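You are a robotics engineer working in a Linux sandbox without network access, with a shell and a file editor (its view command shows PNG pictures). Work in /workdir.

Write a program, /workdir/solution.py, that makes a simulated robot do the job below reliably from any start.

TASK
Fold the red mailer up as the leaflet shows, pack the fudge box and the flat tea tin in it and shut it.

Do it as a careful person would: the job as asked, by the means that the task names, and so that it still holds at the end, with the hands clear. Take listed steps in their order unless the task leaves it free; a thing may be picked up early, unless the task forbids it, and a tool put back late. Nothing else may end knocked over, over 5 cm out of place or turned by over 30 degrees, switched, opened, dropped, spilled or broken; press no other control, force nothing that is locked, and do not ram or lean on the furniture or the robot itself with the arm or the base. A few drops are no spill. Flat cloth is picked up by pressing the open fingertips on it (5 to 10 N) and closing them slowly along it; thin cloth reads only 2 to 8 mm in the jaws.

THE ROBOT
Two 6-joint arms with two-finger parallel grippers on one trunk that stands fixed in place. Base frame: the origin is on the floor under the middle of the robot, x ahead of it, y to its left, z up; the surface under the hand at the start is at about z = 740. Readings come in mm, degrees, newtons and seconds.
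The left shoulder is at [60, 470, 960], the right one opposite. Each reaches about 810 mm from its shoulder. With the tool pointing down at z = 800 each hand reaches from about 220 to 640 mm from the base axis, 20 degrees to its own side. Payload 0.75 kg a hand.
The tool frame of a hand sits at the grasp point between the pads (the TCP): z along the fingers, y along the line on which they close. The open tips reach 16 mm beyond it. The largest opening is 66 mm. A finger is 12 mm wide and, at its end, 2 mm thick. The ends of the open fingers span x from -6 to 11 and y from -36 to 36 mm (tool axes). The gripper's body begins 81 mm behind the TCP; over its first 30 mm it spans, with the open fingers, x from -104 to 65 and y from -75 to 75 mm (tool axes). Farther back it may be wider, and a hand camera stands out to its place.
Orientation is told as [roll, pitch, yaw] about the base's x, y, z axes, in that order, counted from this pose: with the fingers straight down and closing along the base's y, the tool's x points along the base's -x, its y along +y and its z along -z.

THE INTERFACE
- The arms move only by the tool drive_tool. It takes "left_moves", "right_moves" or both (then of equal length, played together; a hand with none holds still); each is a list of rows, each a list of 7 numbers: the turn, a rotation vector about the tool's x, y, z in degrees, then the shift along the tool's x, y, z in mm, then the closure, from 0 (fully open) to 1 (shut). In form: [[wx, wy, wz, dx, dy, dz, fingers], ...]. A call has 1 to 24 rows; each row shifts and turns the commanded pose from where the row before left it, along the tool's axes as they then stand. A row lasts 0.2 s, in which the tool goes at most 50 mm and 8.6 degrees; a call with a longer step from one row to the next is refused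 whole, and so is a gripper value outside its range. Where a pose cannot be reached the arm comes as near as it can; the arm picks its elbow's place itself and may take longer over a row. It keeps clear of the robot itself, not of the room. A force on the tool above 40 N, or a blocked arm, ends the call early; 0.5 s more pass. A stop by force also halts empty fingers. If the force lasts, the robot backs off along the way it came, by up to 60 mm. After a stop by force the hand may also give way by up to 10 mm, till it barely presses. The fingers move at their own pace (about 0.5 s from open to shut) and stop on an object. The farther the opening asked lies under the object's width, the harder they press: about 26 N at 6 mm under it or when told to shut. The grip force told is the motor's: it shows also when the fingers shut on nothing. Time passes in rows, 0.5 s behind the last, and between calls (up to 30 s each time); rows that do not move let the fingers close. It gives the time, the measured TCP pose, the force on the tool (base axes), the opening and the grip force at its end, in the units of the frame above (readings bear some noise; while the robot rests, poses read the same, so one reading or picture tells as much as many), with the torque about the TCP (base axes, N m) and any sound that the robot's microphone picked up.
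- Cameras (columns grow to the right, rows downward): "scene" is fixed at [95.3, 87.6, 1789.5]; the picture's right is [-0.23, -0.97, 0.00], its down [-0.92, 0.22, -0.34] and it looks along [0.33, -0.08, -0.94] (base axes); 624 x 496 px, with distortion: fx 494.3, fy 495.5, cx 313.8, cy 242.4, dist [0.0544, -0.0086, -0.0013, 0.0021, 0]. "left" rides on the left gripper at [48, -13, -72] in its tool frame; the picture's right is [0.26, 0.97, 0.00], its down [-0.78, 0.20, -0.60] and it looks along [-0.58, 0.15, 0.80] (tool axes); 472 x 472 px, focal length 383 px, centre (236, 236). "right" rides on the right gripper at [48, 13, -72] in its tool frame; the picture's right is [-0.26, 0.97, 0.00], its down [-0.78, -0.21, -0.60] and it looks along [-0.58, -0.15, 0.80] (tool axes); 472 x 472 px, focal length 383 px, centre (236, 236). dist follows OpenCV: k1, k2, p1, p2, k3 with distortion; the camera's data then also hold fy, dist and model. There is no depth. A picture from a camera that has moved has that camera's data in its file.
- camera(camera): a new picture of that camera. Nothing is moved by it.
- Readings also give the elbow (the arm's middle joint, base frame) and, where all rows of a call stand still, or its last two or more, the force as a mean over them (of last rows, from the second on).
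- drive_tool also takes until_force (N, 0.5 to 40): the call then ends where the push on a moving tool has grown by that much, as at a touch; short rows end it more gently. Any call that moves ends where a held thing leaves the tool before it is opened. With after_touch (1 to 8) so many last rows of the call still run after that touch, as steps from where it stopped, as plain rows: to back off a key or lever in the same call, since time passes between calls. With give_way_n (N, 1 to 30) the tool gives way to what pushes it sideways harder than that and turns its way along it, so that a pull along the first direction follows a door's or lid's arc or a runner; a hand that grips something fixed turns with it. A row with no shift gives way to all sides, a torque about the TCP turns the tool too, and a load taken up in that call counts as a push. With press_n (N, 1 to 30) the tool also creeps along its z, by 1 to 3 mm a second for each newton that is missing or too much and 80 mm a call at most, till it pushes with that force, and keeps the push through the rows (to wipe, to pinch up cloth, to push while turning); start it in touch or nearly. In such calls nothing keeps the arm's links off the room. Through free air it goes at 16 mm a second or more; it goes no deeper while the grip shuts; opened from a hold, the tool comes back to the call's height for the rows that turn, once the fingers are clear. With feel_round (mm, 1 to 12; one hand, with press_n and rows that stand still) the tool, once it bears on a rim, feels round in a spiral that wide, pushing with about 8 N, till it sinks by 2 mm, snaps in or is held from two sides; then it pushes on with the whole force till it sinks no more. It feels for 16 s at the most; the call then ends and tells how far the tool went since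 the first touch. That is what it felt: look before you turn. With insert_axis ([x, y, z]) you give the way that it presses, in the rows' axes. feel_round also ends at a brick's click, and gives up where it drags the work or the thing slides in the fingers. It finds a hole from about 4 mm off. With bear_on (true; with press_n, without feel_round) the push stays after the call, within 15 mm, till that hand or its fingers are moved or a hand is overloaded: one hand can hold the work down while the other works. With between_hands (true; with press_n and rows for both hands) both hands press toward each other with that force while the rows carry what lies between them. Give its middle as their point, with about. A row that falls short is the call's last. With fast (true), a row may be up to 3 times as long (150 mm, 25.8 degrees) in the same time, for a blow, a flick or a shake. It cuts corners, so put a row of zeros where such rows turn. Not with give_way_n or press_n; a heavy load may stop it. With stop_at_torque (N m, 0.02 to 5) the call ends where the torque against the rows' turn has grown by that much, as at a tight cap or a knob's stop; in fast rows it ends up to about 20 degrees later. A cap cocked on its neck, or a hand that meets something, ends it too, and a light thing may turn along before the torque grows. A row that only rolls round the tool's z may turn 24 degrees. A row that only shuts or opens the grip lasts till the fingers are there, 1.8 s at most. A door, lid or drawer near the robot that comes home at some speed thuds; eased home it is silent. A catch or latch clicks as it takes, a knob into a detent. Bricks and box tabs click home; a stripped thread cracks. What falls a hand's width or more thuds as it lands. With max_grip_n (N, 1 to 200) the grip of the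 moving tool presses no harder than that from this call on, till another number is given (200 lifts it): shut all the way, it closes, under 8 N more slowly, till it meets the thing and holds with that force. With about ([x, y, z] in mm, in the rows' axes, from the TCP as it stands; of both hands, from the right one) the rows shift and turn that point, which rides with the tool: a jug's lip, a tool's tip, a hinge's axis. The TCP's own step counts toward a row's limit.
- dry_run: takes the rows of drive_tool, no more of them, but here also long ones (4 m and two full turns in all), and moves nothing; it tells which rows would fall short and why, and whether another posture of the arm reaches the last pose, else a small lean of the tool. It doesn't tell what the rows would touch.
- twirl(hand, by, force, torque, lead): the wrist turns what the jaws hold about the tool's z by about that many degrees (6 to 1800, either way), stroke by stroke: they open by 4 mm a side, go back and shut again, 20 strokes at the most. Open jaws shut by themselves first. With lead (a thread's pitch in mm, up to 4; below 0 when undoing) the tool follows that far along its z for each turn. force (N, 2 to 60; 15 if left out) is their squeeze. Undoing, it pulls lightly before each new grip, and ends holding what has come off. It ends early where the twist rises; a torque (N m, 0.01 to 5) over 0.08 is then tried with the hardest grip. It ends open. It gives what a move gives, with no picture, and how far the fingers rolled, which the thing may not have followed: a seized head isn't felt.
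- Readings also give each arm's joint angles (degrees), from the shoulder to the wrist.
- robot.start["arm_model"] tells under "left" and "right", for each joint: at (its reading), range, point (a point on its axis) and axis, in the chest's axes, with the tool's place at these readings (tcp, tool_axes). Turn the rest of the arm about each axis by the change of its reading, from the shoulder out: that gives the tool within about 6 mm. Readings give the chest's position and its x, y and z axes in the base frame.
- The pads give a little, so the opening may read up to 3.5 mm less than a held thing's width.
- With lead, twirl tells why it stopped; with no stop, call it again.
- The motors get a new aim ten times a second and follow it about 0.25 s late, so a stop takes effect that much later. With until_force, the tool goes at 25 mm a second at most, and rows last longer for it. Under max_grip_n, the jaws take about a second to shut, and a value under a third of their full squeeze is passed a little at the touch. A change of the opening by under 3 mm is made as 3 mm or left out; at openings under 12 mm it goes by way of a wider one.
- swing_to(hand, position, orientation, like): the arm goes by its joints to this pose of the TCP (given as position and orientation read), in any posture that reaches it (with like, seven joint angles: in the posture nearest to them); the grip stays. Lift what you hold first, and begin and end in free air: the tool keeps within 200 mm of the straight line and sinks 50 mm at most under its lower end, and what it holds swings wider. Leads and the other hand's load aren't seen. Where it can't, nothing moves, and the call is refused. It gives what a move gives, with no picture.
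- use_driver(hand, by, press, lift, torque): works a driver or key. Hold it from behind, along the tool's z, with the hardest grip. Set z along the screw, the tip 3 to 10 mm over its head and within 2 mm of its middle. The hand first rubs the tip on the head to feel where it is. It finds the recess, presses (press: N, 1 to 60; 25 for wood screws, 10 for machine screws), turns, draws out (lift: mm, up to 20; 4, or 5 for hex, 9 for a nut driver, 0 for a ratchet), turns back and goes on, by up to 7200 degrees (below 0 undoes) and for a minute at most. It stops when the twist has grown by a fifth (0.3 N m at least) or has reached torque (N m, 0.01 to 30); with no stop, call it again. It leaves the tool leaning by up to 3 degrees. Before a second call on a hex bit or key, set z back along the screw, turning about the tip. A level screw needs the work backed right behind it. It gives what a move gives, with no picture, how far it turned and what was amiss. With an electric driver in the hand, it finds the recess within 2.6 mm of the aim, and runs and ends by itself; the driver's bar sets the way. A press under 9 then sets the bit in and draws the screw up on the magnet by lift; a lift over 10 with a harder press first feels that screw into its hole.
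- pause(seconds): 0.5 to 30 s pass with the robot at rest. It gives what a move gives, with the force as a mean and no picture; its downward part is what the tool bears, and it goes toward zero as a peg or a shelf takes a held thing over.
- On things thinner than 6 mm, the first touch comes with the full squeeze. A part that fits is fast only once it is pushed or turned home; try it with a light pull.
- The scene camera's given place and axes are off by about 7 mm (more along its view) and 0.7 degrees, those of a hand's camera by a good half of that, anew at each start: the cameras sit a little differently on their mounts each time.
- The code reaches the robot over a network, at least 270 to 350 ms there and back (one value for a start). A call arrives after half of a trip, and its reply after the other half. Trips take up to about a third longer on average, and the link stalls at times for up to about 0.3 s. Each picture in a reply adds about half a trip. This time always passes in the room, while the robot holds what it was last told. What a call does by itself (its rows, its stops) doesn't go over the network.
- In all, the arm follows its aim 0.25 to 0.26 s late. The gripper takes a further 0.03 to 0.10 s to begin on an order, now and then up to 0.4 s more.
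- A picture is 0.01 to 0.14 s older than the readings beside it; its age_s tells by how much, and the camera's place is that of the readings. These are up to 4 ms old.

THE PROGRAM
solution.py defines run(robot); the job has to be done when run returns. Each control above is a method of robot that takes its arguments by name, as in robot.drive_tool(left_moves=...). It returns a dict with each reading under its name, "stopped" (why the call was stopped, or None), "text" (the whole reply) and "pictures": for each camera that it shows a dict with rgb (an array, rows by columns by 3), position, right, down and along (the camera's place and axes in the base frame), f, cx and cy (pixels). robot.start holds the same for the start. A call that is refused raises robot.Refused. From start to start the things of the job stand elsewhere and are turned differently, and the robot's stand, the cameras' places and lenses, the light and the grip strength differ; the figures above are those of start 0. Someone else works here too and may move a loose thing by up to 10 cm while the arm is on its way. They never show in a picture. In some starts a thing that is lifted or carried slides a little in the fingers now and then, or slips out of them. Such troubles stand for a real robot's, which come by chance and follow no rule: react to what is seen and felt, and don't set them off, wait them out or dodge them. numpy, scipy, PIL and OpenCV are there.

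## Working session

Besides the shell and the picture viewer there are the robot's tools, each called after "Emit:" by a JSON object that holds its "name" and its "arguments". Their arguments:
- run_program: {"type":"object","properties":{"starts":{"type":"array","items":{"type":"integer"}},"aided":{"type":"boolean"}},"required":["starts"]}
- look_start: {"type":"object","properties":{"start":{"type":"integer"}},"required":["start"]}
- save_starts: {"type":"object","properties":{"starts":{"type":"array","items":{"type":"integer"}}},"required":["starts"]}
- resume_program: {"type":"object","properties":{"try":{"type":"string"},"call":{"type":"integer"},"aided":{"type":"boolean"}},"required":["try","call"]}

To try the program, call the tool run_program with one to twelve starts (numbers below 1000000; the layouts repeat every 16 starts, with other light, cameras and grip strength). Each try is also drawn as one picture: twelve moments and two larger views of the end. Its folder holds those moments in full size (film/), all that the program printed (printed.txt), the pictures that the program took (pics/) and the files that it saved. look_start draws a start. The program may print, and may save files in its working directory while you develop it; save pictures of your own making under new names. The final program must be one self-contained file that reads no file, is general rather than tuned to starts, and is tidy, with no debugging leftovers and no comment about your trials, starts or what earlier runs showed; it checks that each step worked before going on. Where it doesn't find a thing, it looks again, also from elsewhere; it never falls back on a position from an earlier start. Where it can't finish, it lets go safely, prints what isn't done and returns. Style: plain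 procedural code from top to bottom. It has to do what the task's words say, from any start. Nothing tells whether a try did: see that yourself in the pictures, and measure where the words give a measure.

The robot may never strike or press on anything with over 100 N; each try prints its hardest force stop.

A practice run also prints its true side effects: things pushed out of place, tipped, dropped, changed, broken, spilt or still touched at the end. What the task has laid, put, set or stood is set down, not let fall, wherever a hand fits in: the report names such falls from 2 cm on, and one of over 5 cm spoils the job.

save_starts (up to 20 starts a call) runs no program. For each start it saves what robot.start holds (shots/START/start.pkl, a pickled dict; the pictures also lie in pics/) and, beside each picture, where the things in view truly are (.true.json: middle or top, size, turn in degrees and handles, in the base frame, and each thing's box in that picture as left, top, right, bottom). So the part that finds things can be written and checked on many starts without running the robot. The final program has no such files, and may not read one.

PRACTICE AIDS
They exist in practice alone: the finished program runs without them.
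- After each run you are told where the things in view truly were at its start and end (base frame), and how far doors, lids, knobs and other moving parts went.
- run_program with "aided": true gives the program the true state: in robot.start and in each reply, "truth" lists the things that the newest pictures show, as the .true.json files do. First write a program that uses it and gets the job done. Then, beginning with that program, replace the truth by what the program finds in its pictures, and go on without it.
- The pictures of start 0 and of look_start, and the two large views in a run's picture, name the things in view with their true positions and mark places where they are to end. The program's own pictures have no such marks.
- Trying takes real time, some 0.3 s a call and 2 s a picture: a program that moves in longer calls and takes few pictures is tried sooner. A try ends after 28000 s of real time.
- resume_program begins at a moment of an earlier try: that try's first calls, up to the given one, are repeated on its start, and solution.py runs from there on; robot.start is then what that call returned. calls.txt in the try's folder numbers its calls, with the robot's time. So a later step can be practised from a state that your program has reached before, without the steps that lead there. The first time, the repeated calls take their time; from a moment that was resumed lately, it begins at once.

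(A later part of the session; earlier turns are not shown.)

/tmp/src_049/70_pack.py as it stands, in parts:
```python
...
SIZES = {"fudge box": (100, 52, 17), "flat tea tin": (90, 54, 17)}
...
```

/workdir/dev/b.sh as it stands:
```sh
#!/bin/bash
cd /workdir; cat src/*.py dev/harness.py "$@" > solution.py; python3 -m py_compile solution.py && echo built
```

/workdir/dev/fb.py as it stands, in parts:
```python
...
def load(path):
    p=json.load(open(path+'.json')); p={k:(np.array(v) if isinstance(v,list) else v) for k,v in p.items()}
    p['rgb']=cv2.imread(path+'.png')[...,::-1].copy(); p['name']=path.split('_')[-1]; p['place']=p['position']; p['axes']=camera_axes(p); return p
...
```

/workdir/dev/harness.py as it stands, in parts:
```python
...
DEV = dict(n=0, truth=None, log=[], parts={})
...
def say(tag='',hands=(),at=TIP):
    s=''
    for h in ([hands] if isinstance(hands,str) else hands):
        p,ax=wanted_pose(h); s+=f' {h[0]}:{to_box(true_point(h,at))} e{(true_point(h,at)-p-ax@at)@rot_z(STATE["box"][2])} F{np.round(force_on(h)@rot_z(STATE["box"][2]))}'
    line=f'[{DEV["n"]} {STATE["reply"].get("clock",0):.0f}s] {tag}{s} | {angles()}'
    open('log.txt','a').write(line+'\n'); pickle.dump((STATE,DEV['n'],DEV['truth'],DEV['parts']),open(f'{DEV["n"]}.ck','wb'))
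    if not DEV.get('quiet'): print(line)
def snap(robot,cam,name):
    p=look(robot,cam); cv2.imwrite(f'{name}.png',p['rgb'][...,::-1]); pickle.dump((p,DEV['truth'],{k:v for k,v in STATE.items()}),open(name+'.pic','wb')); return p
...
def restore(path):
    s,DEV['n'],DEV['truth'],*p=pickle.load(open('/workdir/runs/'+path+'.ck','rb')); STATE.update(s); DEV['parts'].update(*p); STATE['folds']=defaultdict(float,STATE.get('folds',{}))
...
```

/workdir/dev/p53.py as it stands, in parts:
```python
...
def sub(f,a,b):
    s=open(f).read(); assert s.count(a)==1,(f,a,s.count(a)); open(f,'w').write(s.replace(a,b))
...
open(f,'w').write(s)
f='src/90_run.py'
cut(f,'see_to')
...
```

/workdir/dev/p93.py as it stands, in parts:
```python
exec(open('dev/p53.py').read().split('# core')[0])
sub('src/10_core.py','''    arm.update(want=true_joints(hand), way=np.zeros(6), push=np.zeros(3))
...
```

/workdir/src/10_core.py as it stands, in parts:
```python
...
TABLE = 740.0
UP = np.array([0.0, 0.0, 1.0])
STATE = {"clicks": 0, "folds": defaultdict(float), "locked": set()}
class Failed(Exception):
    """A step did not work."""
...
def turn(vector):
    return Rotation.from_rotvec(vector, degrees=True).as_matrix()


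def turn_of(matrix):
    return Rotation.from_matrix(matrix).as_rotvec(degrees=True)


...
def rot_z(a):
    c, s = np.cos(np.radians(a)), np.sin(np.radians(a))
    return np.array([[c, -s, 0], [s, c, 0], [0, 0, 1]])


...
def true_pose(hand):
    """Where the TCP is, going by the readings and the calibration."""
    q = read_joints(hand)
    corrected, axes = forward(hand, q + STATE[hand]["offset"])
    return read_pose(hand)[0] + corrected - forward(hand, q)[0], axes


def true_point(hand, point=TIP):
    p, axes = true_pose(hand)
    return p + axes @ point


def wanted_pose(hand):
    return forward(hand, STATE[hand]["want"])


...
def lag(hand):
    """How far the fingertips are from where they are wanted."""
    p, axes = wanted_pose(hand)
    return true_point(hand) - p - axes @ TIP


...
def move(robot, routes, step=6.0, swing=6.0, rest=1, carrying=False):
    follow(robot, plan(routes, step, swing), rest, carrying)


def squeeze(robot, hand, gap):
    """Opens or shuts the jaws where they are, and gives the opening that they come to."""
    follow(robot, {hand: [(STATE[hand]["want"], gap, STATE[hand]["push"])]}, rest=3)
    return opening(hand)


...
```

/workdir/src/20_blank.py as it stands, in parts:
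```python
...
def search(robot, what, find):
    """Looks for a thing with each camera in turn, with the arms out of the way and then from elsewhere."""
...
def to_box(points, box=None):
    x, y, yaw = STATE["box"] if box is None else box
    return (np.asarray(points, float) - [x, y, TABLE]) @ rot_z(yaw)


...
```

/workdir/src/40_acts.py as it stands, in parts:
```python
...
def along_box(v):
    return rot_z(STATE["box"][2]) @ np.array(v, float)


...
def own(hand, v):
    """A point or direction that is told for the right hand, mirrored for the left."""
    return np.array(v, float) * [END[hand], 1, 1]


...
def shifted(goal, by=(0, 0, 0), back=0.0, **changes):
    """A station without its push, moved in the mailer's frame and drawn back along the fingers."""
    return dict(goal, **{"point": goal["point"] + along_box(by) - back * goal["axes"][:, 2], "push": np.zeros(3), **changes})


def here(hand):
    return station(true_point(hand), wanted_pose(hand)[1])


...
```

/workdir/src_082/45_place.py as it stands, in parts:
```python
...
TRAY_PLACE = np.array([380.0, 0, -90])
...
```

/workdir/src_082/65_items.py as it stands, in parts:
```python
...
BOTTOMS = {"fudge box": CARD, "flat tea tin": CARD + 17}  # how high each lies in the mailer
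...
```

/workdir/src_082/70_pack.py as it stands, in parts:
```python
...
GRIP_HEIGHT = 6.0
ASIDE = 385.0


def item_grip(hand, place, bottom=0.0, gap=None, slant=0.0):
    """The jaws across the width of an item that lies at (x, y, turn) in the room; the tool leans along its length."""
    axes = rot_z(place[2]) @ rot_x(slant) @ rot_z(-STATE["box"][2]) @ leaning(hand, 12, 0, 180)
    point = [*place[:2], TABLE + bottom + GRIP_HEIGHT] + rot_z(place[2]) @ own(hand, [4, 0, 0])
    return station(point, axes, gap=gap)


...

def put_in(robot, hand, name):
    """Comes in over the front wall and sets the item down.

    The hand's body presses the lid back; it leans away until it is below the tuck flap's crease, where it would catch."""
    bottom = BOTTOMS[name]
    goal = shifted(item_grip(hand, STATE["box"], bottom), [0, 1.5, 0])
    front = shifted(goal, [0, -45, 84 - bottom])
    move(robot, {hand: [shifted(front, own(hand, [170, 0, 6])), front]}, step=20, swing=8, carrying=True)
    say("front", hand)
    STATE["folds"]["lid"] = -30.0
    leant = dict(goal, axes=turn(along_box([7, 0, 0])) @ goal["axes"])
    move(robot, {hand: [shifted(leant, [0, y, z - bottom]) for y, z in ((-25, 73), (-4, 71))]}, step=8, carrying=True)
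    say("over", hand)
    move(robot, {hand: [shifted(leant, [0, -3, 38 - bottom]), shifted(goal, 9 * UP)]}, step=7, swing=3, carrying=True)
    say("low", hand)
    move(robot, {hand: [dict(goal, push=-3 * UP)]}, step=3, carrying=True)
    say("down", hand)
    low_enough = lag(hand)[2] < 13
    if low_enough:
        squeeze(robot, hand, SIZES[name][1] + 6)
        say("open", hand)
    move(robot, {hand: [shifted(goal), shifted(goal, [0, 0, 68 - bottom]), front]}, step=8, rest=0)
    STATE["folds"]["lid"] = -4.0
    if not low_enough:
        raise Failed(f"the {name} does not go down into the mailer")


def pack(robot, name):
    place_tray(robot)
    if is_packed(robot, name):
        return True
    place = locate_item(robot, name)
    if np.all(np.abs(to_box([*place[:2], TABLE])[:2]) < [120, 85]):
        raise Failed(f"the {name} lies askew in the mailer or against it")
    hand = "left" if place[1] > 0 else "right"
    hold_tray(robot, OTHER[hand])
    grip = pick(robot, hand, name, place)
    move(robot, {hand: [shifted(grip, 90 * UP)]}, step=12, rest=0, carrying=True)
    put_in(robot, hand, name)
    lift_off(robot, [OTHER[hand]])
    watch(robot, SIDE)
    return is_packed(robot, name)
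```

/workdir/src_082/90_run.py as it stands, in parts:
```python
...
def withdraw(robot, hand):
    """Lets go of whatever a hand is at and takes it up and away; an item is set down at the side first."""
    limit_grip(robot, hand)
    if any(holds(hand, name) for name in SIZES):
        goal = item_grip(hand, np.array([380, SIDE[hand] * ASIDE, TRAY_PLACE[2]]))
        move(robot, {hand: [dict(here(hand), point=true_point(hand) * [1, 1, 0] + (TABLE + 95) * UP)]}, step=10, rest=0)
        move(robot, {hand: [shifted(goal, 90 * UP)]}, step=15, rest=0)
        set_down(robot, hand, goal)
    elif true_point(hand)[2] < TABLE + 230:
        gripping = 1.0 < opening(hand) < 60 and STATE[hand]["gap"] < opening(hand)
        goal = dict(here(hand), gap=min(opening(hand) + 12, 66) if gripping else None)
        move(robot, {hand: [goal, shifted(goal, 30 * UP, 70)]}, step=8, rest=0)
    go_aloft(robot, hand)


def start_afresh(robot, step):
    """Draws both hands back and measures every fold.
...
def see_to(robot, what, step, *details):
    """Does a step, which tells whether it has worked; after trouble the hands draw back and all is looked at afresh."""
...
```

```bash
cd /workdir && cat src/30_model.py && grep -n "HAND_CORNERS" -A3 src/*.py | head -20 && cat > dev/overs.py <<'EOF'
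import glob,re,pickle,sys
exec(''.join(open(f).read() for f in sorted(glob.glob('/workdir/src/*.py'))))
np.set_printoptions(linewidth=220, suppress=True, precision=1)
for d in sorted(sum([glob.glob(f'runs/{b}_start*') for b in sys.argv[1:]],[])):
    try: L=open(d+'/log.txt').read().splitlines()
    except: continue
    for i,l in enumerate(L):
        m=re.match(r'\[(\d+) \d+s\] over ([lr]):',l)
        if m and i+1<len(L) and '] low ' in L[i+1]:
            h='left' if m.group(2)=='l' else 'right'
            s,*_=pickle.load(open(f'{d}/{m.group(1)}.ck','rb')); STATE.update(s)
            p,ax=true_pose(h); R=rot_z(STATE['box'][2]); pw,aw=wanted_pose(h)
            z=R.T@ax[:,2]; err=R.T@turn_of(ax@aw.T)
            body=to_box(p+ax@[0,0,-81])
            low=re.search(r'e\[(.*?)\]',L[i+1]).group(1)
            print(d[5:].ljust(14),h[0],'tip',to_box(true_point(h)),'body',body,'rot err',err,'q',np.round(STATE[h]['want']),'low e',low, 'sure',STATE[h].get('sure'))
EOF
python3 dev/overs.py 078 091 092 | sort -k2,2 -s
```

```text
# ---------------------------------------------------------------- the mailer's panels

END = {"left": -1, "right": 1}  # the end of the base, along its x, that each hand works on


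def mirrored(half):
    return half + [(-x, y) for x, y in half[::-1]]


def panel_table():
    """For each panel: the panel that it hangs on, the way out from that, the crease's place and the outline."""
    ear = [(85, 54.5), (129, 54.5), (131.8, 56), (131.8, 91.8), (108, 105.9), (85, 107.5)]
    wing = [(77.3, 112), (90, 115.3), (100.8, 122.3), (112.6, 134.4), (125.6, 153.8), (125.6, 185.3), (77.3, 202.3)]
    tuck = [(72.2, 209)] + [(51.2 + 21 * cos(a), 240 + 21 * sin(a)) for a in (0, 30, 60, 90)]
    table = {"base": (None, (0, 0), 0, mirrored([(88, -51.5), (88, 51.5)])),
             "front": ("base", (0, -1), 51.5, mirrored([(85, -51.5), (85, -109.8)])),
             "back": ("base", (0, 1), 51.5, mirrored([(85, 51.5), (85, 110)])),
             "lid": ("back", (0, 1), 110, mirrored([(77.3, 110), (77.3, 209)])),
             "tuck": ("lid", (0, 1), 209, mirrored(tuck))}
    for side, s in END.items():
        for name, parent, outline in (
                ("front ear", "front", [(x, -y) for x, y in ear]), ("back ear", "back", ear), ("wing", "lid", wing),
                ("outer", "base", [(88, -53), (146.5, -53), (146.5, 53), (88, 53)]),
                ("top", side + " outer", [(146.5, -48.5), (153, -48.5), (153, 48.5), (146.5, 48.5)]),
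                ("inner", side + " top", [(153, -48.5), (208.7, -45.6), (208.7, 45.6), (153, 48.5)])):
            table[f"{side} {name}"] = parent, (s, 0), outline[0][0], [(s * x, y) for x, y in outline]
    return {name: (parent, np.array([*out, 0.0]), crease, np.array([(x, y, CARD / 2) for x, y in outline]))
            for name, (parent, out, crease, outline) in table.items()}


PANELS = panel_table()


def panel_poses(folds):
    """Axes and origin that take each panel from the flat blank to where the folds put it."""
    poses = {"base": (np.eye(3), np.zeros(3))}
    for name, (parent, out, crease, _) in list(PANELS.items())[1:]:
        angle, pivot = folds.get(name, 0.0), out * crease + UP * CARD / 2
        bend = rot_x(out[1] * angle) if out[1] else rot_y(-out[0] * angle)
        axes, origin = poses[parent]
        poses[name] = axes @ bend, origin + axes @ (pivot - bend @ pivot)
    return poses
src/20_blank.py:184:HAND_CORNERS = np.array([[3, 36, 16], [3, -36, 16], [0, 75, -81], [0, -75, -81], [0, 59, -50], [0, -59, -50],
src/20_blank.py-185-                         [-104, 25, -85], [-104, -25, -85], [65, 0, -85]])
src/20_blank.py-186-
src/20_blank.py-187-
--
src/20_blank.py:215:        corners = p + HAND_CORNERS @ axes.T
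src/20_blank.py-216-        if corners[:, 2].min() < floor or corners[:, 0].max() > 570 or np.any((corners[:, 0] < 215) & (corners[:, 2] < 870)):
src/20_blank.py-217-            return False
src/20_blank.py-218-    return True
--
src/70_pack.py:19:    q, corners = inverse(hand, p, goal["axes"]), p + HAND_CORNERS @ goal["axes"].T
src/70_pack.py-20-    if q is None:
src/70_pack.py-21-        return -np.inf
src/70_pack.py-22-    return min(np.maximum(corners[:, 0] - 180, corners[:, 2] - 833).min(), (q - LIMITS[:, 0]).min(), (LIMITS[:, 1] - q).min())
078_start65    l tip [-3.1 -4.4 73.5] body [-26.  -15.2 167.2] rot err [-0.4  0.1 -0.2] q [ 55.  40.  75.   1.  51. 147.] low e  4.3 -3.6  1.6 sure None
078_start66    l tip [-1.9 -1.1 73.3] body [-24.6 -12.2 167. ] rot err [-0.2  0.2 -0.1] q [ 55.  40.  75.   1.  51. 145.] low e 5.9 1.  1.6 sure None
078_start67    l tip [-4.8 -6.  74.6] body [-27.6 -17.3 168.3] rot err [-0.1  0.1  0.1] q [ 55.  41.  73.   1.  52. 144.] low e  3.2 -4.5  3.6 sure None
078_start69    l tip [-3.2 -4.2 72.6] body [-25.9 -15.2 166.3] rot err [-0.3  0.3 -0.1] q [ 55.  41.  74.   1.  52. 146.] low e 4.2 3.8 3.6 sure None
078_start70    l tip [-4.2 -3.5 75.2] body [-26.9 -14.6 168.9] rot err [-0.2  0.2 -0. ] q [ 55.  41.  73.   2.  52. 142.] low e  3.2 -2.4  2.7 sure None
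078_start71    l tip [-4.1 -3.3 80.1] body [-27.  -14.1 173.7] rot err [-0.5  0.1  0.1] q [ 55.  39.  77.   1.  51. 144.] low e  0.8 -0.   7.3 sure None
078_start73    l tip [-2.5 -4.7 73. ] body [-25.4 -15.5 166.7] rot err [-0.4  0.1 -0. ] q [ 55.  41.  74.   1.  52. 145.] low e  4.5 -0.1  3.2 sure None
078_start75    l tip [-5.9 -4.6 74.3] body [-28.2 -16.  168.1] rot err [-0.   0.5 -0.2] q [ 55.  41.  74.   1.  52. 146.] low e  0.7 -1.1  1.9 sure None
078_start77    l tip [-4.  -4.5 76.4] body [-26.6 -15.9 170.1] rot err [-0.1  0.3  0.1] q [ 55.  41.  72.   1.  53. 144.] low e 4.6 4.9 8.9 sure None
078_start65    r tip [ 4.6 -1.  75.9] body [ 27.4 -12.7 169.5] rot err [ 0.1 -0.2 -0. ] q [ 54.  41.  73.   2.  52. 141.] low e -0.6  0.3  1.3 sure None
078_start66    r tip [ 4.8 -4.7 76.4] body [ 28. -16. 170.] rot err [-0.   0.1  0.2] q [ 55.  41.  72.   2.  53. 143.] low e -1.5 -3.1  2.3 sure None
078_start67    r tip [ 6.7 -4.2 76.7] body [ 29.2 -15.5 170.5] rot err [-0.1 -0.3 -0.1] q [ 55.  40.  75.   2.  51. 143.] low e  0.4 -2.4  3.3 sure None
078_start69    r tip [ 5.8 -1.9 76.7] body [ 28.9 -13.3 170.3] rot err [ 0.  -0.   0.2] q [ 54.  41.  74.   2.  52. 143.] low e  0.6 -2.7  1.7 sure None
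078_start70    r tip [ 5.3 -1.  75.7] body [ 28.6 -12.6 169.2] rot err [ 0.1  0.1 -0.1] q [ 55.  40.  75.   1.  51. 146.] low e -1.7  0.7  2.3 sure None
078_start71    r tip [ 4.2 -3.3 75.2] body [ 27.  -14.9 168.9] rot err [ 0.  -0.2 -0.1] q [ 56.  41.  73.   1.  52. 145.] low e -2.7 -2.3  1.  sure None
078_start73    r tip [ 5.3 -3.9 75.5] body [ 28.2 -15.2 169.1] rot err [-0.1 -0.2  0. ] q [ 54.  41.  74.   2.  52. 141.] low e -0.5 -2.8  0.7 sure None
078_start75    r tip [ 7.6 -3.6 74.9] body [ 30.1 -14.6 168.6] rot err [-0.3 -0.4 -0. ] q [ 54.  41.  73.   2.  52. 141.] low e  0.8 -1.5  0.2 sure None
078_start77    r tip [ 6.9 -0.8 77.2] body [ 29.7 -12.  170.8] rot err [-0.2 -0.2  0.2] q [ 55.  41.  73.   1.  52. 146.] low e -0.1  0.5  3.6 sure None
091_start1002  l tip [-4.5 -2.8 73.7] body [-27.4 -14.1 167.3] rot err [-0.1  0.1  0.1] q [ 55.  41.  72.   1.  53. 146.] low e 3.5 2.8 4.  sure None
091_start1004  l tip [-2.7 -4.  73.7] body [-25.7 -15.1 167.3] rot err [-0.2  0.  -0.1] q [ 55.  40.  75.   1.  51. 145.] low e  5.1 -2.3  2.2 sure None
091_start1006  l tip [-3.6 -5.5 74.4] body [-26.3 -16.5 168.1] rot err [-0.3  0.3 -0.2] q [ 55.  40.  74.   1.  52. 145.] low e  3.8 -2.9  1.5 sure None
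091_start1007  l tip [-9.7 -4.1 71.4] body [-31.  -14.6 165.5] rot err [-0.7  1.   0.5] q [ 55.  39.  77.   0.  50. 148.] low e -3.4 -3.1  0.9 sure None
091_start2003  l tip [-2.4 -5.6 75.3] body [-25.2 -16.5 168.9] rot err [-0.3  0.2 -0.1] q [ 55.  41.  73.   1.  52. 145.] low e  4.6 -5.3  3.7 sure None
091_start2034  l tip [-5.2 -5.2 75.5] body [-27.9 -15.8 169.2] rot err [-0.5  0.2 -0.3] q [ 54.  41.  74.   2.  52. 141.] low e  2.8 -2.6  3.  sure None
091_start2063  l tip [-5.1 -4.  75.9] body [-27.6 -14.6 169.7] rot err [-0.5  0.4 -0.2] q [ 55.  40.  74.   1.  52. 146.] low e  2.3 -3.1  3.9 sure None
091_start2091  l tip [-5.9 -4.8 71.9] body [-28.5 -15.7 165.7] rot err [-0.4  0.3  0.2] q [ 55.  39.  76.   1.  51. 146.] low e  1.8 -3.7  0.7 sure None
091_start2095  l tip [-3.9 -3.5 75.5] body [-26.2 -14.6 169.3] rot err [-0.2  0.5 -0.2] q [ 55.  40.  74.   1.  52. 145.] low e  2.5 -3.7  3.8 sure None
092_start1002  l tip [-4.  -3.5 75.6] body [-26.9 -14.3 169.3] rot err [-0.4  0.2 -0.3] q [ 55.  40.  74.   1.  52. 146.] low e  3.8 -3.2  3.4 sure True
092_start1004  l tip [-4.9 -5.  74.2] body [-27.7 -16.7 167.8] rot err [0.1 0.2 0. ] q [ 55.  40.  74.   1.  52. 144.] low e  5.2 23.2 44.1 sure True
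092_start2003  l tip [-3.1 -5.7 73.6] body [-25.9 -16.8 167.2] rot err [-0.2  0.2 -0.2] q [ 55.  40.  75.   1.  51. 146.] low e  4.1 -4.   2.5 sure True
092_start2011  l tip [-5.1 -4.4 75.2] body [-27.7 -15.2 169. ] rot err [-0.4  0.3  0. ] q [ 55.  41.  74.   1.  52. 144.] low e  0.8 -0.5  3.  sure True
092_start2020  l tip [-4.8 -1.8 72.4] body [-27.1 -13.3 166.2] rot err [-0.   0.5  0. ] q [ 55.  40.  74.   2.  52. 143.] low e  4.8 26.4 44.7 sure True
092_start2021  l tip [-3.8 -2.1 74.4] body [-27.  -13.1 167.9] rot err [-0.3 -0.1 -0.1] q [ 55.  40.  75.   1.  51. 145.] low e  5.9 27.1 45.  sure True
092_start2022  l tip [-5.4 -4.1 74. ] body [-28.  -15.1 167.7] rot err [-0.2  0.3 -0.1] q [ 55.  40.  74.   1.  52. 146.] low e  1.2 -1.1  2.5 sure True
092_start2023  l tip [-3.8 -5.2 84.1] body [-26.4 -16.2 177.8] rot err [-0.3  0.3  0. ] q [ 54.  40.  75.   1.  51. 144.] low e  4.5 -3.9 10.9 sure True
092_start2060  l tip [-2.6 -2.9 75.5] body [-25.9 -14.5 169. ] rot err [ 0.1 -0.1 -0.1] q [ 55.  41.  73.   1.  52. 146.] low e  6.8 24.3 45.6 sure True
092_start2083  l tip [-3.  -6.2 75.8] body [-26.1 -17.5 169.4] rot err [-0.   0.  -0.1] q [ 55.  41.  72.   2.  53. 143.] low e  5.4 -5.1  4.1 sure True
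092_start2091  l tip [-5.  -4.5 73.9] body [-27.6 -15.3 167.7] rot err [-0.4  0.3 -0. ] q [ 54.  40.  75.   1.  52. 145.] low e  1.  -1.3  1.2 sure True
092_start2095  l tip [-3.3 -2.4 76.8] body [-25.7 -13.7 170.6] rot err [-0.2  0.4  0.1] q [ 55.  40.  75.   1.  51. 144.] low e  3.8 -2.2  4.5 sure True
091_start1002  r tip [ 3.5 -1.4 75.7] body [ 26.5 -13.  169.3] rot err [ 0.  -0.  -0.1] q [ 54.  40.  75.   2.  51. 141.] low e -2.4 -0.4  1.1 sure None
091_start1004  r tip [ 6.2 -6.3 75.9] body [ 29.1 -17.4 169.5] rot err [-0.3 -0.1 -0. ] q [ 55.  40.  74.   1.  52. 145.] low e  0.4 -4.3  1.5 sure None
091_start1006  r tip [ 3.9 -5.1 74.1] body [ 26.9 -15.9 167.8] rot err [-0.4 -0.1  0.1] q [ 55.  41.  73.   2.  52. 142.] low e -1.6 -4.4 -0.5 sure None
091_start1007  r tip [ 4.1 -1.  71.5] body [ 27.1 -12.2 165.1] rot err [-0.2 -0.1  0. ] q [ 55.  41.  73.   3.  53. 139.] low e -4.5 -0.3  1.8 sure None
091_start2003  r tip [ 4.9 -5.6 75.8] body [ 27.4 -16.5 169.5] rot err [-0.4 -0.3 -0.2] q [ 54.  40.  75.   2.  52. 142.] low e -1.6 -4.4  1.8 sure None
091_start2034  r tip [ 5.4 -2.1 74.6] body [ 28.4 -13.5 168.2] rot err [-0.  -0.1  0.2] q [ 55.  40.  75.   1.  51. 146.] low e  0.  -0.7  0.3 sure None
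091_start2063  r tip [ 6.5  0.  78.4] body [ 29.7 -11.4 171.9] rot err [-0.   0.1  0.1] q [ 54.  41.  73.   2.  52. 141.] low e -0.9  1.3  2.6 sure None
091_start2091  r tip [ 5.3 -1.8 73. ] body [ 28.  -12.6 166.8] rot err [-0.4 -0.3  0.1] q [ 55.  41.  72.   2.  53. 141.] low e -0.3 -0.8 -0.6 sure None
091_start2095  r tip [ 4.9 -3.4 77.4] body [ 28.2 -15.2 170.8] rot err [ 0.2  0.1 -0. ] q [ 54.  40.  74.   2.  52. 142.] low e -1.4 -1.9  3.2 sure None
092_start1002  r tip [ 3.7 -2.3 74.5] body [ 26.3 -13.6 168.2] rot err [-0.1 -0.3 -0.1] q [ 55.  40.  75.   2.  51. 142.] low e -2.3 -1.4  1.  sure True
092_start2003  r tip [ 5.6 -3.2 76. ] body [ 27.9 -14.4 169.8] rot err [-0.1 -0.4 -0.1] q [ 55.  40.  75.   2.  51. 142.] low e -0.9 -2.3  1.3 sure True
092_start2011  r tip [ 5.4 -3.4 76.2] body [ 28.2 -13.9 170. ] rot err [-0.6 -0.2  0.1] q [ 55.  41.  73.   1.  52. 145.] low e -1.5 -1.9  2.3 sure True
092_start2022  r tip [ 6.8 -1.4 74.5] body [ 30.1 -13.  168. ] rot err [ 0.   0.1 -0.1] q [ 55.  42.  71.   1.  53. 144.] low e -0.6 -0.5  2.5 sure True
092_start2023  r tip [ 5.7 -2.6 74.2] body [ 28.4 -13.5 167.9] rot err [-0.3 -0.2  0. ] q [ 55.  41.  72.   1.  53. 145.] low e -2.2 20.8 29.8 sure True
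092_start2060  r tip [ 3.  -5.6 74.4] body [ 25.5 -16.5 168.1] rot err [-0.3 -0.4  0.1] q [ 54.  41.  73.   2.  52. 141.] low e -2.5 -3.3  0.4 sure True
092_start2083  r tip [ 6.7 -4.1 74.3] body [ 29.2 -15.4 168. ] rot err [-0.1 -0.4  0.2] q [ 55.  39.  77.   1.  51. 144.] low e  0.2 -3.  -0.1 sure True
092_start2091  r tip [ 6.6 -3.2 77.4] body [ 29.1 -14.2 171.1] rot err [-0.3 -0.3  0. ] q [ 55.  41.  73.   2.  52. 142.] low e  0.3 -1.8  2.7 sure True
092_start2095  r tip [ 5.3 -2.6 75.1] body [ 28.  -14.2 168.8] rot err [ 0.  -0.2  0. ] q [ 55.  41.  73.   1.  52. 145.] low e -2.  -1.7  2.6 sure True
```

```bash
cd /workdir && sed -n '120,200p' dev/harness.py; cat > dev/e.py <<'EOF'
def main(robot):
    restore('092_start2020/431'); STATE['reply']=robot.start
    hand='left'; name='fudge box'; bottom=BOTTOMS[name]
    goal = shifted(item_grip(hand, STATE["box"], bottom), [0, 1.5, 0])
    STATE['box0']=STATE['box']
    say('start',hand)
    leant = dict(goal, axes=turn(along_box([7, 0, 0])) @ goal["axes"])
    for y,z in ((-25,73),(-4,71),(-4,64),(-3.7,58),(-3.5,52),(-3.3,46),(-3,38),(-2,30),(-1,22)):
        move(robot,{hand:[shifted(leant,[0,y,z-bottom])]},step=8,carrying=True)
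        say(f'{y} {z}',hand)
        if z in (71,52,38,22): snap(robot,'scene',f's{z}'); snap(robot,'right',f'r{z}')
EOF
dev/b.sh dev/e.py
```

```text
    DEV['truth']=list(tr.values()); angles()
    pickle.dump(dict(pics=[dict({k:v for k,v in p.items() if k not in ('red','arm','card','truth')},rgb=cv2.imencode('.png',p['rgb'])[1]) for p in pics],truth=DEV['truth'],parts=dict(DEV['parts']),fresh=DEV['fresh'],tbox=tbox(),state=copy.deepcopy(STATE),tag=tag,extra=extra,**more),open(f'v{DEV["n"]:03d}.set','wb'))
def measure(pics,box,folds,names):
    keep(pics,'survey',names); b,f,a=_measure(pics,box,folds,names); t=tbox(); s=f'   ~~ {DEV["n"]} agree {a:.2f} box {b} '
    if t is not None:
        STATE.setdefault('gauge',b-t); s+=f'err {wrap(b-t-STATE["gauge"])} '
    s+=' '.join(f'{k}={f[LONG[k]]:.0f}'+(f'({DEV["fresh"][k]:.0f})' if k in DEV['fresh'] else '') for k in LONG if (LONG[k] in names and len(names)<9) or (abs(f[LONG[k]]-DEV['fresh'][k])>5 if k in DEV['fresh'] else abs(f[LONG[k]]-folds.get(LONG[k],0))>6))
    note_(s); return b,f,a
def match_item(p,name,middle,reach,top,*more):
    keep([p],'item',name,args=(middle,reach,top,*more)); sc,x=_match_item(p,name,middle,reach,top,*more)
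    t=[a for a in DEV['truth'] if a['name']==name]
    note_(f'   ** {DEV["n"]} {name[:5]} {p["name"]} top {top} {sc:.2f} {x}',*([t[0]['centre'],t[0]['yaw']] if t else [])); return sc,x
def auto_restore(robot,paths):
    def d(path):
        r=pickle.load(open('/workdir/runs/'+path+'.ck','rb'))[0]['reply']
        return sum(np.abs(np.array(r[h+'_position'])-robot.start[h+'_position']).sum() for h in SIDE)
    path=min(paths,key=d); print('restoring',path,round(d(path),1)); restore(path); return path
_fit_calibration=fit_calibration
def fit_calibration(scene,views,box):
    import copy
    cv2.imwrite('composite.png',scene['rgb'][...,::-1])
    strip=lambda p:{k:v for k,v in p.items() if k!='truth'}
    pickle.dump((strip(scene),{h:[strip(p) for p in v] for h,v in views.items()},box,copy.deepcopy(STATE)),open('calib.pkl','wb'))
    r=_fit_calibration(scene,views,box); note_('   .. fitted',r[0][2],'true',tbox(),'offsets',*[r[0][0][h]['offset'] for h in SIDE]); return r
built
```

Emit:
{"name": "resume_program", "arguments": {"try": "092_start2020", "call": 431, "aided": true}}

```text
start 2020: the program ran to its end; ended at 1226 s after 17 calls; force stops 0; side effects: gift mailer right side is still touched; gift mailer right roll is still touched; gift fudge is still touched; gift mailer lid is still touched; gift fudge does not stay where it was left; picture: runs/093_start2020/film.png
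truly, at the start (base frame, mm): red mailer middle [342.0, 28.0, 741.0], turned -88.0 degrees; fudge box middle [316.0, 317.0, 748.0], turned 43.0 degrees; red mailer inside top [346.0, 28.0, 743.0], turned -88.0 degrees; flat tea tin middle [387.0, -285.0, 748.0], turned -154.0 degrees; red mailer right wall top middle [347.0, -122.0, 741.0], turned to -0.0 degrees (shut 90.0, open 0.0); red mailer right outer wall middle [346.0, -90.0, 741.0], turned to -0.0 degrees (shut 90.0, open 0.0); red mailer right inner wall middle [349.0, -154.0, 741.0], turned to -0.0 degrees (shut 90.0, open 0.0); red mailer left outer wall middle [338.0, 145.0, 741.0], turned to -0.0 degrees (shut 90.0, open 0.0); red mailer right front ear middle [267.0, -83.0, 741.0], turned to -0.0 degrees (shut 90.0, open 0.0); red mailer left wall top middle [337.0, 177.0, 741.0], turned to -0.0 degrees (shut 90.0, open 0.0); red mailer right back ear middle [425.0, -77.0, 741.0], turned to 0.0 degrees (shut 90.0, open 0.0); red mailer left front ear middle [259.0, 132.0, 741.0], turned to -0.0 degrees (shut 90.0, open 0.0); red mailer left inner wall middle [336.0, 209.0, 741.0], turned to -0.0 degrees (shut 90.0, open 0.0); red mailer left back ear middle [417.0, 138.0, 741.0], turned to 0.0 degrees (shut 90.0, open 0.0); red mailer front wall middle [262.0, 25.0, 741.0], turned to 0.0 degrees (shut 90.0, open 0.0); red mailer back wall middle [423.0, 30.0, 741.0], turned to -0.0 degrees (shut 90.0, open 0.0)
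truly, at the end (base frame, mm): red mailer middle [382.0, 2.0, 741.0], turned -90.0 degrees; fudge box middle [388.0, -1.0, 776.0], turned 90.0 degrees; red mailer inside top [386.0, 2.0, 743.0], turned -90.0 degrees; flat tea tin middle [386.0, -384.0, 748.0], turned -168.0 degrees; red mailer right wall top middle [382.0, -83.0, 799.0], turned to 94.5 degrees (shut 90.0, open 0.0); red mailer right outer wall middle [382.0, -86.0, 771.0], turned to 89.7 degrees (shut 90.0, open 0.0); red mailer right inner wall middle [382.0, -79.0, 771.0], turned to 84.8 degrees (shut 90.0, open 0.0); red mailer back wall middle [435.0, 2.0, 771.0], turned to 87.1 degrees (shut 90.0, open 0.0); red mailer right front ear middle [353.0, -83.0, 769.0], turned to 89.5 degrees (shut 90.0, open 0.0); red mailer front wall middle [331.0, 2.0, 770.0], turned to 89.7 degrees (shut 90.0, open 0.0); red mailer left inner wall middle [383.0, 84.0, 771.0], turned to 84.6 degrees (shut 90.0, open 0.0); red mailer right lid wing middle [449.0, -96.0, 848.0], turned to 0.1 degrees (shut 90.0, open 0.0); red mailer left wall top middle [383.0, 87.0, 799.0], turned to 94.7 degrees (shut 90.0, open 0.0); red mailer left outer wall middle [383.0, 91.0, 771.0], turned to 89.5 degrees (shut 90.0, open 0.0); red mailer left back ear middle [413.0, 87.0, 770.0], turned to 89.4 degrees (shut 90.0, open 0.0); red mailer lid middle [450.0, 2.0, 848.0], turned to -12.2 degrees (shut 90.0, open 0.0)
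truly, parts that move: red mailer right wall top turns from 90 (shut) to 0 (open) degrees: -0 at the start, -0 to 95.1 on the way, 94.5 at the end; red mailer right outer wall turns from 90 (shut) to 0 (open) degrees: -0 at the start, -0.3 to 90.5 on the way, 89.7 at the end; red mailer right inner wall turns from 90 (shut) to 0 (open) degrees: -0 at the start, -7.8 to 109.7 on the way, 84.8 at the end; red mailer left outer wall turns from 90 (shut) to 0 (open) degrees: -0 at the start, -4 to 90.5 on the way, 89.5 at the end; red mailer right front ear turns from 90 (shut) to 0 (open) degrees: -0 at the start, -26.2 to 166.3 on the way, 89.5 at the end; red mailer left wall top turns from 90 (shut) to 0 (open) degrees: -0 at the start, -3.8 to 98.3 on the way, 94.7 at the end; red mailer right back ear turns from 90 (shut) to 0 (open) degrees: 0 at the start, -31.4 to 161 on the way, 89.4 at the end; red mailer left front ear turns from 90 (shut) to 0 (open) degrees: -0 at the start, -27.5 to 166.9 on the way, 89.4 at the end
[431 1208s] start l:[ -5.4 -42.   84.5] e[-1.4  1.5 -5.5] F[-4. -2. -1.] | 
[432 1210s] -25 73 l:[ -4.9 -22.8  74.7] e[-0.9  0.7 -4.3] F[2. 1. 1.] | B=90 F=90 Lfe=89 Lin=84 Ltop=95 Rbe=89 Rfe=89 Rin=85 Rout=90 Rtop=94 box 382 2 742 yaw -90 tilt 0
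[433 1212s] -4 71 l:[-4.8 -2.  72.3] e[-0.8  0.5 -4.7] F[-5. -4.  0.] | B=89 F=90 LID=-5 Lin=84 Lout=90 Ltop=95 Rbe=89 Rfe=89 Rin=85 Rout=90 Rtop=94 box 382 2 742 yaw -90 tilt 0
[436 1214s] -4 64 l:[-4.9 -1.6 67.4] e[-0.9  0.9 -2.6] F[ 1. -1.  2.] | B=89 F=90 LID=-6 Lbe=89 Lin=84 Lout=90 Ltop=95 Rfe=89 Rin=85 Rout=90 Rtop=94 box 382 2 742 yaw -90 tilt 0
[437 1216s] -3.7 58 l:[-4.9  1.7 66.3] e[-0.9  3.9  2.3] F[-2. -2.  7.] | B=89 F=90 LID=-7 Lbe=89 Lin=84 Lout=90 Ltop=95 Rfe=89 Rin=85 Rout=90 Rtop=94 box 382 2 741 yaw -90 tilt 0
[438 1217s] -3.5 52 l:[-4.   5.  65.7] e[-0.   7.   7.7] F[-0.  1.  9.] | B=89 F=90 LID=-8 Lbe=89 Lin=84 Lout=90 Ltop=95 Rfe=89 Rin=85 Rout=90 Rtop=94 box 382 2 741 yaw -90 tilt 0
[441 1220s] -3.3 46 l:[-3.6  8.4 64.8] e[ 0.4 10.2 12.8] F[-2.  0. 14.] | B=89 F=90 LID=-10 Lbe=89 Lin=84 Lout=90 Ltop=95 Rfe=89 Rin=85 Rout=90 Rtop=94 box 382 2 741 yaw -90 tilt 0
[442 1221s] -3 38 l:[-2.5 13.  63.8] e[ 1.5 14.5 19.8] F[-4.  2. 16.] | B=89 F=90 LID=-12 Lbe=89 Lin=84 Lout=90 Ltop=95 Rfe=89 Rin=85 Rout=90 Rtop=94 box 382 2 741 yaw -90 tilt 0
[445 1223s] -2 30 l:[-1.6 17.9 62.4] e[ 2.4 18.4 26.4] F[-5.  2. 18.] | B=89 F=90 LID=-14 Lbe=89 Lin=84 Lout=90 Ltop=95 Rfe=89 Rin=85 Rout=90 Rtop=94 box 382 2 741 yaw -90 tilt 0
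[446 1224s] -1 22 l:[-0.4 23.8 60.8] e[ 3.6 23.3 32.8] F[-9.  0. 22.] | B=89 F=90 LID=-18 Lbe=89 Lin=84 Lout=90 Ltop=95 Rfe=90 Rin=85 Rout=90 Rtop=94 box 382 2 741 yaw -90 tilt 0
```

```bash
cd /workdir && python3 -c "
import cv2,numpy as np
d='runs/093_start2020/'
a=[cv2.imread(d+f'{c}{z}.png') for c in 's' for z in (71,52,22)]
b=[cv2.imread(d+f'{c}{z}.png') for c in 'r' for z in (71,52,22)]
print(a[0].shape)
a=[cv2.resize(x[150:340,240:430],(472,472),interpolation=cv2.INTER_CUBIC) for x in a]
cv2.imwrite('dev/catch.png',np.vstack([np.hstack(a),np.hstack(b)]))
"
```

```text
(496, 624, 3)
```

View /workdir/dev/catch.png

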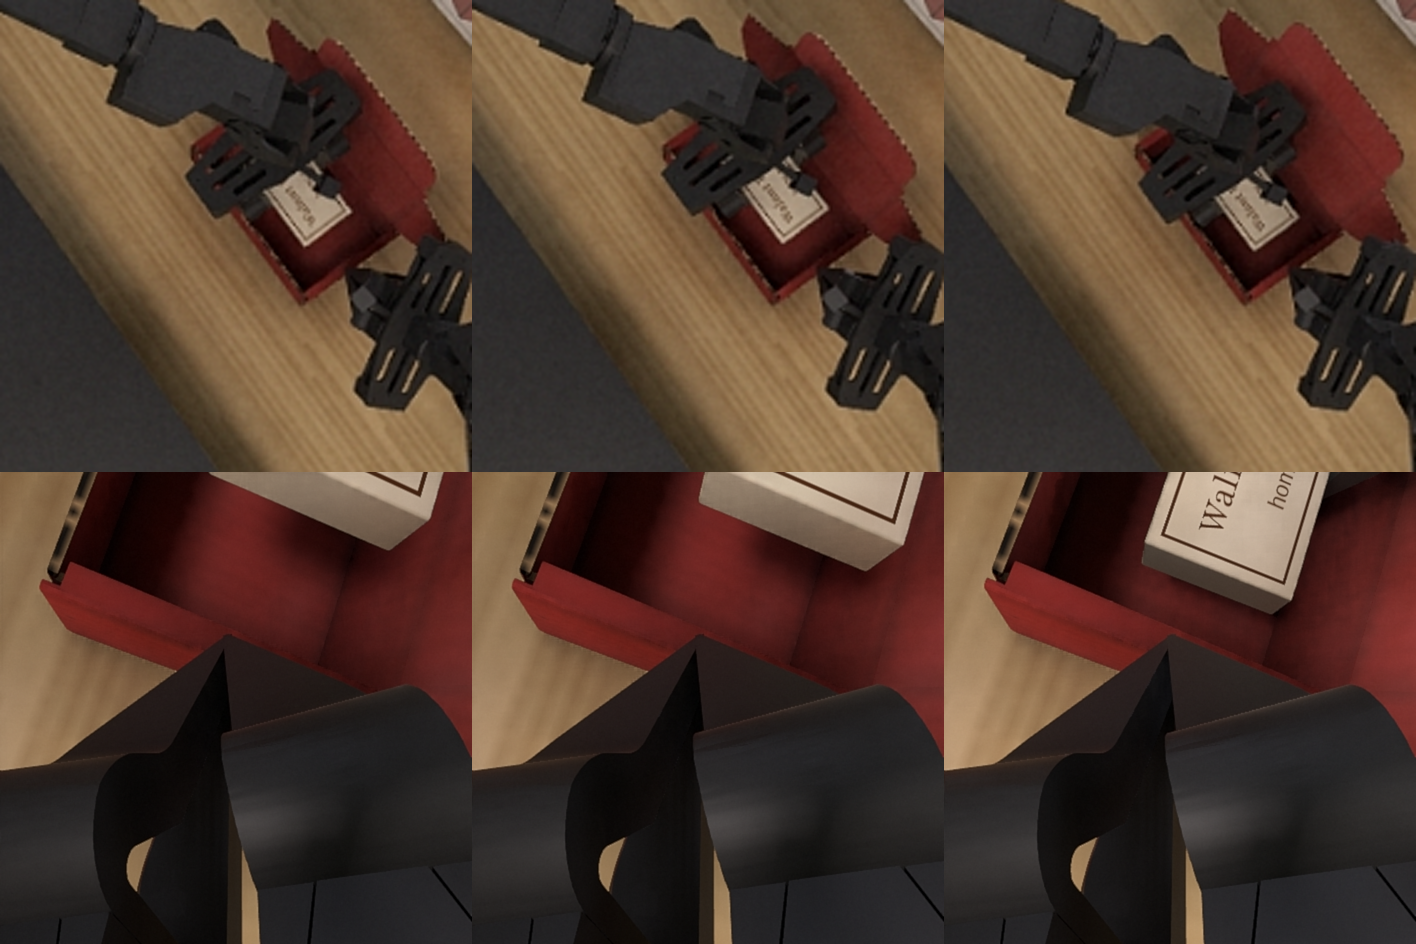

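```bash
cd /workdir && grep -n "SIZES =\|BOTTOMS =\|TRAY_PLACE =" src/*.py && cat > dev/p94.py <<'EOF'
exec(open('dev/p53.py').read().split('# core')[0])
s=open('src/70_pack.py').read()
a=s.index('def put_in'); b=s.index('def pack(')
s=s[:a]+'''def put_in(robot, hand, name):
    """Comes in over the front wall and sets the item down.

    The hand's body has to press the lid back, but would catch in the tuck flap's crease: it leans away until it is below that."""
    bottom = BOTTOMS[name]
    goal = shifted(item_grip(hand, STATE["box"], bottom), [0, 1.5, 0])
    front = shifted(goal, [0, -45, 84 - bottom])
    way = [shifted(goal, [0, y, z - bottom], axes=turn(along_box([lean, 0, 0])) @ goal["axes"]) for y, z, lean in WAY_IN]
    move(robot, {hand: [shifted(front, own(hand, [170, 0, 6])), front]}, step=20, swing=8, carrying=True)
    say("front", hand)
    STATE["folds"]["lid"] = -30.0
    move(robot, {hand: way[:2]}, step=8, carrying=True)
    say("over", hand)
    move(robot, {hand: way[2:]}, step=7, swing=3, carrying=True)
    say("low", hand)
    low_enough = lag(hand)[2] < 15
    if low_enough:
        move(robot, {hand: [shifted(goal, 9 * UP)]}, step=7, swing=3, rest=0, carrying=True)
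        move(robot, {hand: [dict(goal, push=-3 * UP)]}, step=3, carrying=True)
        say("down", hand)
        low_enough = lag(hand)[2] < 13
    if not low_enough:
        move(robot, {hand: way[::-1] + [front]}, step=8, swing=3, rest=0)
        raise Failed(f"the {name} does not go down into the mailer")
    squeeze(robot, hand, SIZES[name][1] + 6)
    say("open", hand)
    move(robot, {hand: [shifted(goal), shifted(goal, [0, 0, 68 - bottom]), front]}, step=8, rest=0)
    STATE["folds"]["lid"] = -4.0


'''+s[b:]
s=s.replace('''ASIDE = 385.0
''','''ASIDE = 385.0
WAY_IN = [(-25, 73, 7), (-12.5, 68, 11), (-11.5, 47, 11), (-3, 36, 7)]  # an item's y and height in the mailer, and its lean
''')
open('src/70_pack.py','w').write(s)
sub('src/90_run.py','''        move(robot, {hand: [dict(here(hand), point=true_point(hand) * [1, 1, 0] + (TABLE + 95) * UP)]}, step=10, rest=0)
        move(robot, {hand: [shifted(goal, 90 * UP)]}, step=15, rest=0)
''','''        x, y, _ = true_point(hand)
        off_the_lid = min(x, TRAY_PLACE[0] - 45) if abs(y) < 200 else x
        move(robot, {hand: [dict(here(hand), point=np.array([k, y, TABLE + 95])) for k in (x, off_the_lid)]}, step=10, rest=0)
        move(robot, {hand: [dict(goal, point=goal["point"] + [-45, 0, 90])]}, step=15, rest=0)
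''')
EOF
python3 dev/p94.py && cat > dev/e.py <<'EOF'
def main(robot):
    restore('092_start2020/431'); STATE['reply']=robot.start
    hand='left'; name='fudge box'; bottom=BOTTOMS[name]
    for dy,dz in ((0,0),(4,0),(-4,0),(8,0),(-4,-4),(4,7)):
        goal = shifted(item_grip(hand, STATE["box"], bottom), [0, 1.5+dy, dz])
        front = shifted(goal, [0, -45, 84 - bottom])
        way = [shifted(goal, [0, y, z - bottom], axes=turn(along_box([lean, 0, 0])) @ goal["axes"]) for y, z, lean in WAY_IN]
        print('offset',dy,dz)
        DEV['terse']=1
        move(robot, {hand: way[:2]}, step=8, carrying=True); say('over',hand)
        move(robot, {hand: way[2:3]}, step=7, swing=3, carrying=True); say('mid',hand)
        move(robot, {hand: way[3:]}, step=7, swing=3, carrying=True); say('low',hand)
        move(robot, {hand: way[::-1] + [front]}, step=8, swing=3, rest=0)
    say('front',hand)
    goal = shifted(item_grip(hand, STATE["box"], bottom), [0, 1.5, 0])
    leant = dict(goal, axes=turn(along_box([7, 0, 0])) @ goal["axes"])
    print('old way, then withdraw')
    move(robot, {hand: [shifted(leant, [0, y, z - bottom]) for y, z in ((-25, 73), (-3, 71))]}, step=8, carrying=True)
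    move(robot, {hand: [shifted(leant, [0, -2, 38 - bottom]), shifted(goal, 9 * UP)]}, step=7, swing=3, carrying=True)
    say('low',hand)
    try: move(robot, {hand: [dict(goal, push=-3 * UP)]}, step=3, carrying=True)
    except Failed as e: print(e)
    say('down',hand)
    start_afresh(robot,pack); say('afresh')
    see_to(robot,'packing the fudge box',pack,name)
    see_to(robot,'packing the tin',pack,'flat tea tin')
EOF
dev/b.sh dev/e.py
```

```text
src/45_place.py:6:TRAY_PLACE = np.array([380.0, 0, -90])
src/65_items.py:5:SIZES = {"fudge box": (100, 52, 17), "flat tea tin": (90, 54, 17)}
src/65_items.py:6:BOTTOMS = {"fudge box": CARD, "flat tea tin": CARD + 17}  # how high each lies in the mailer
built
```

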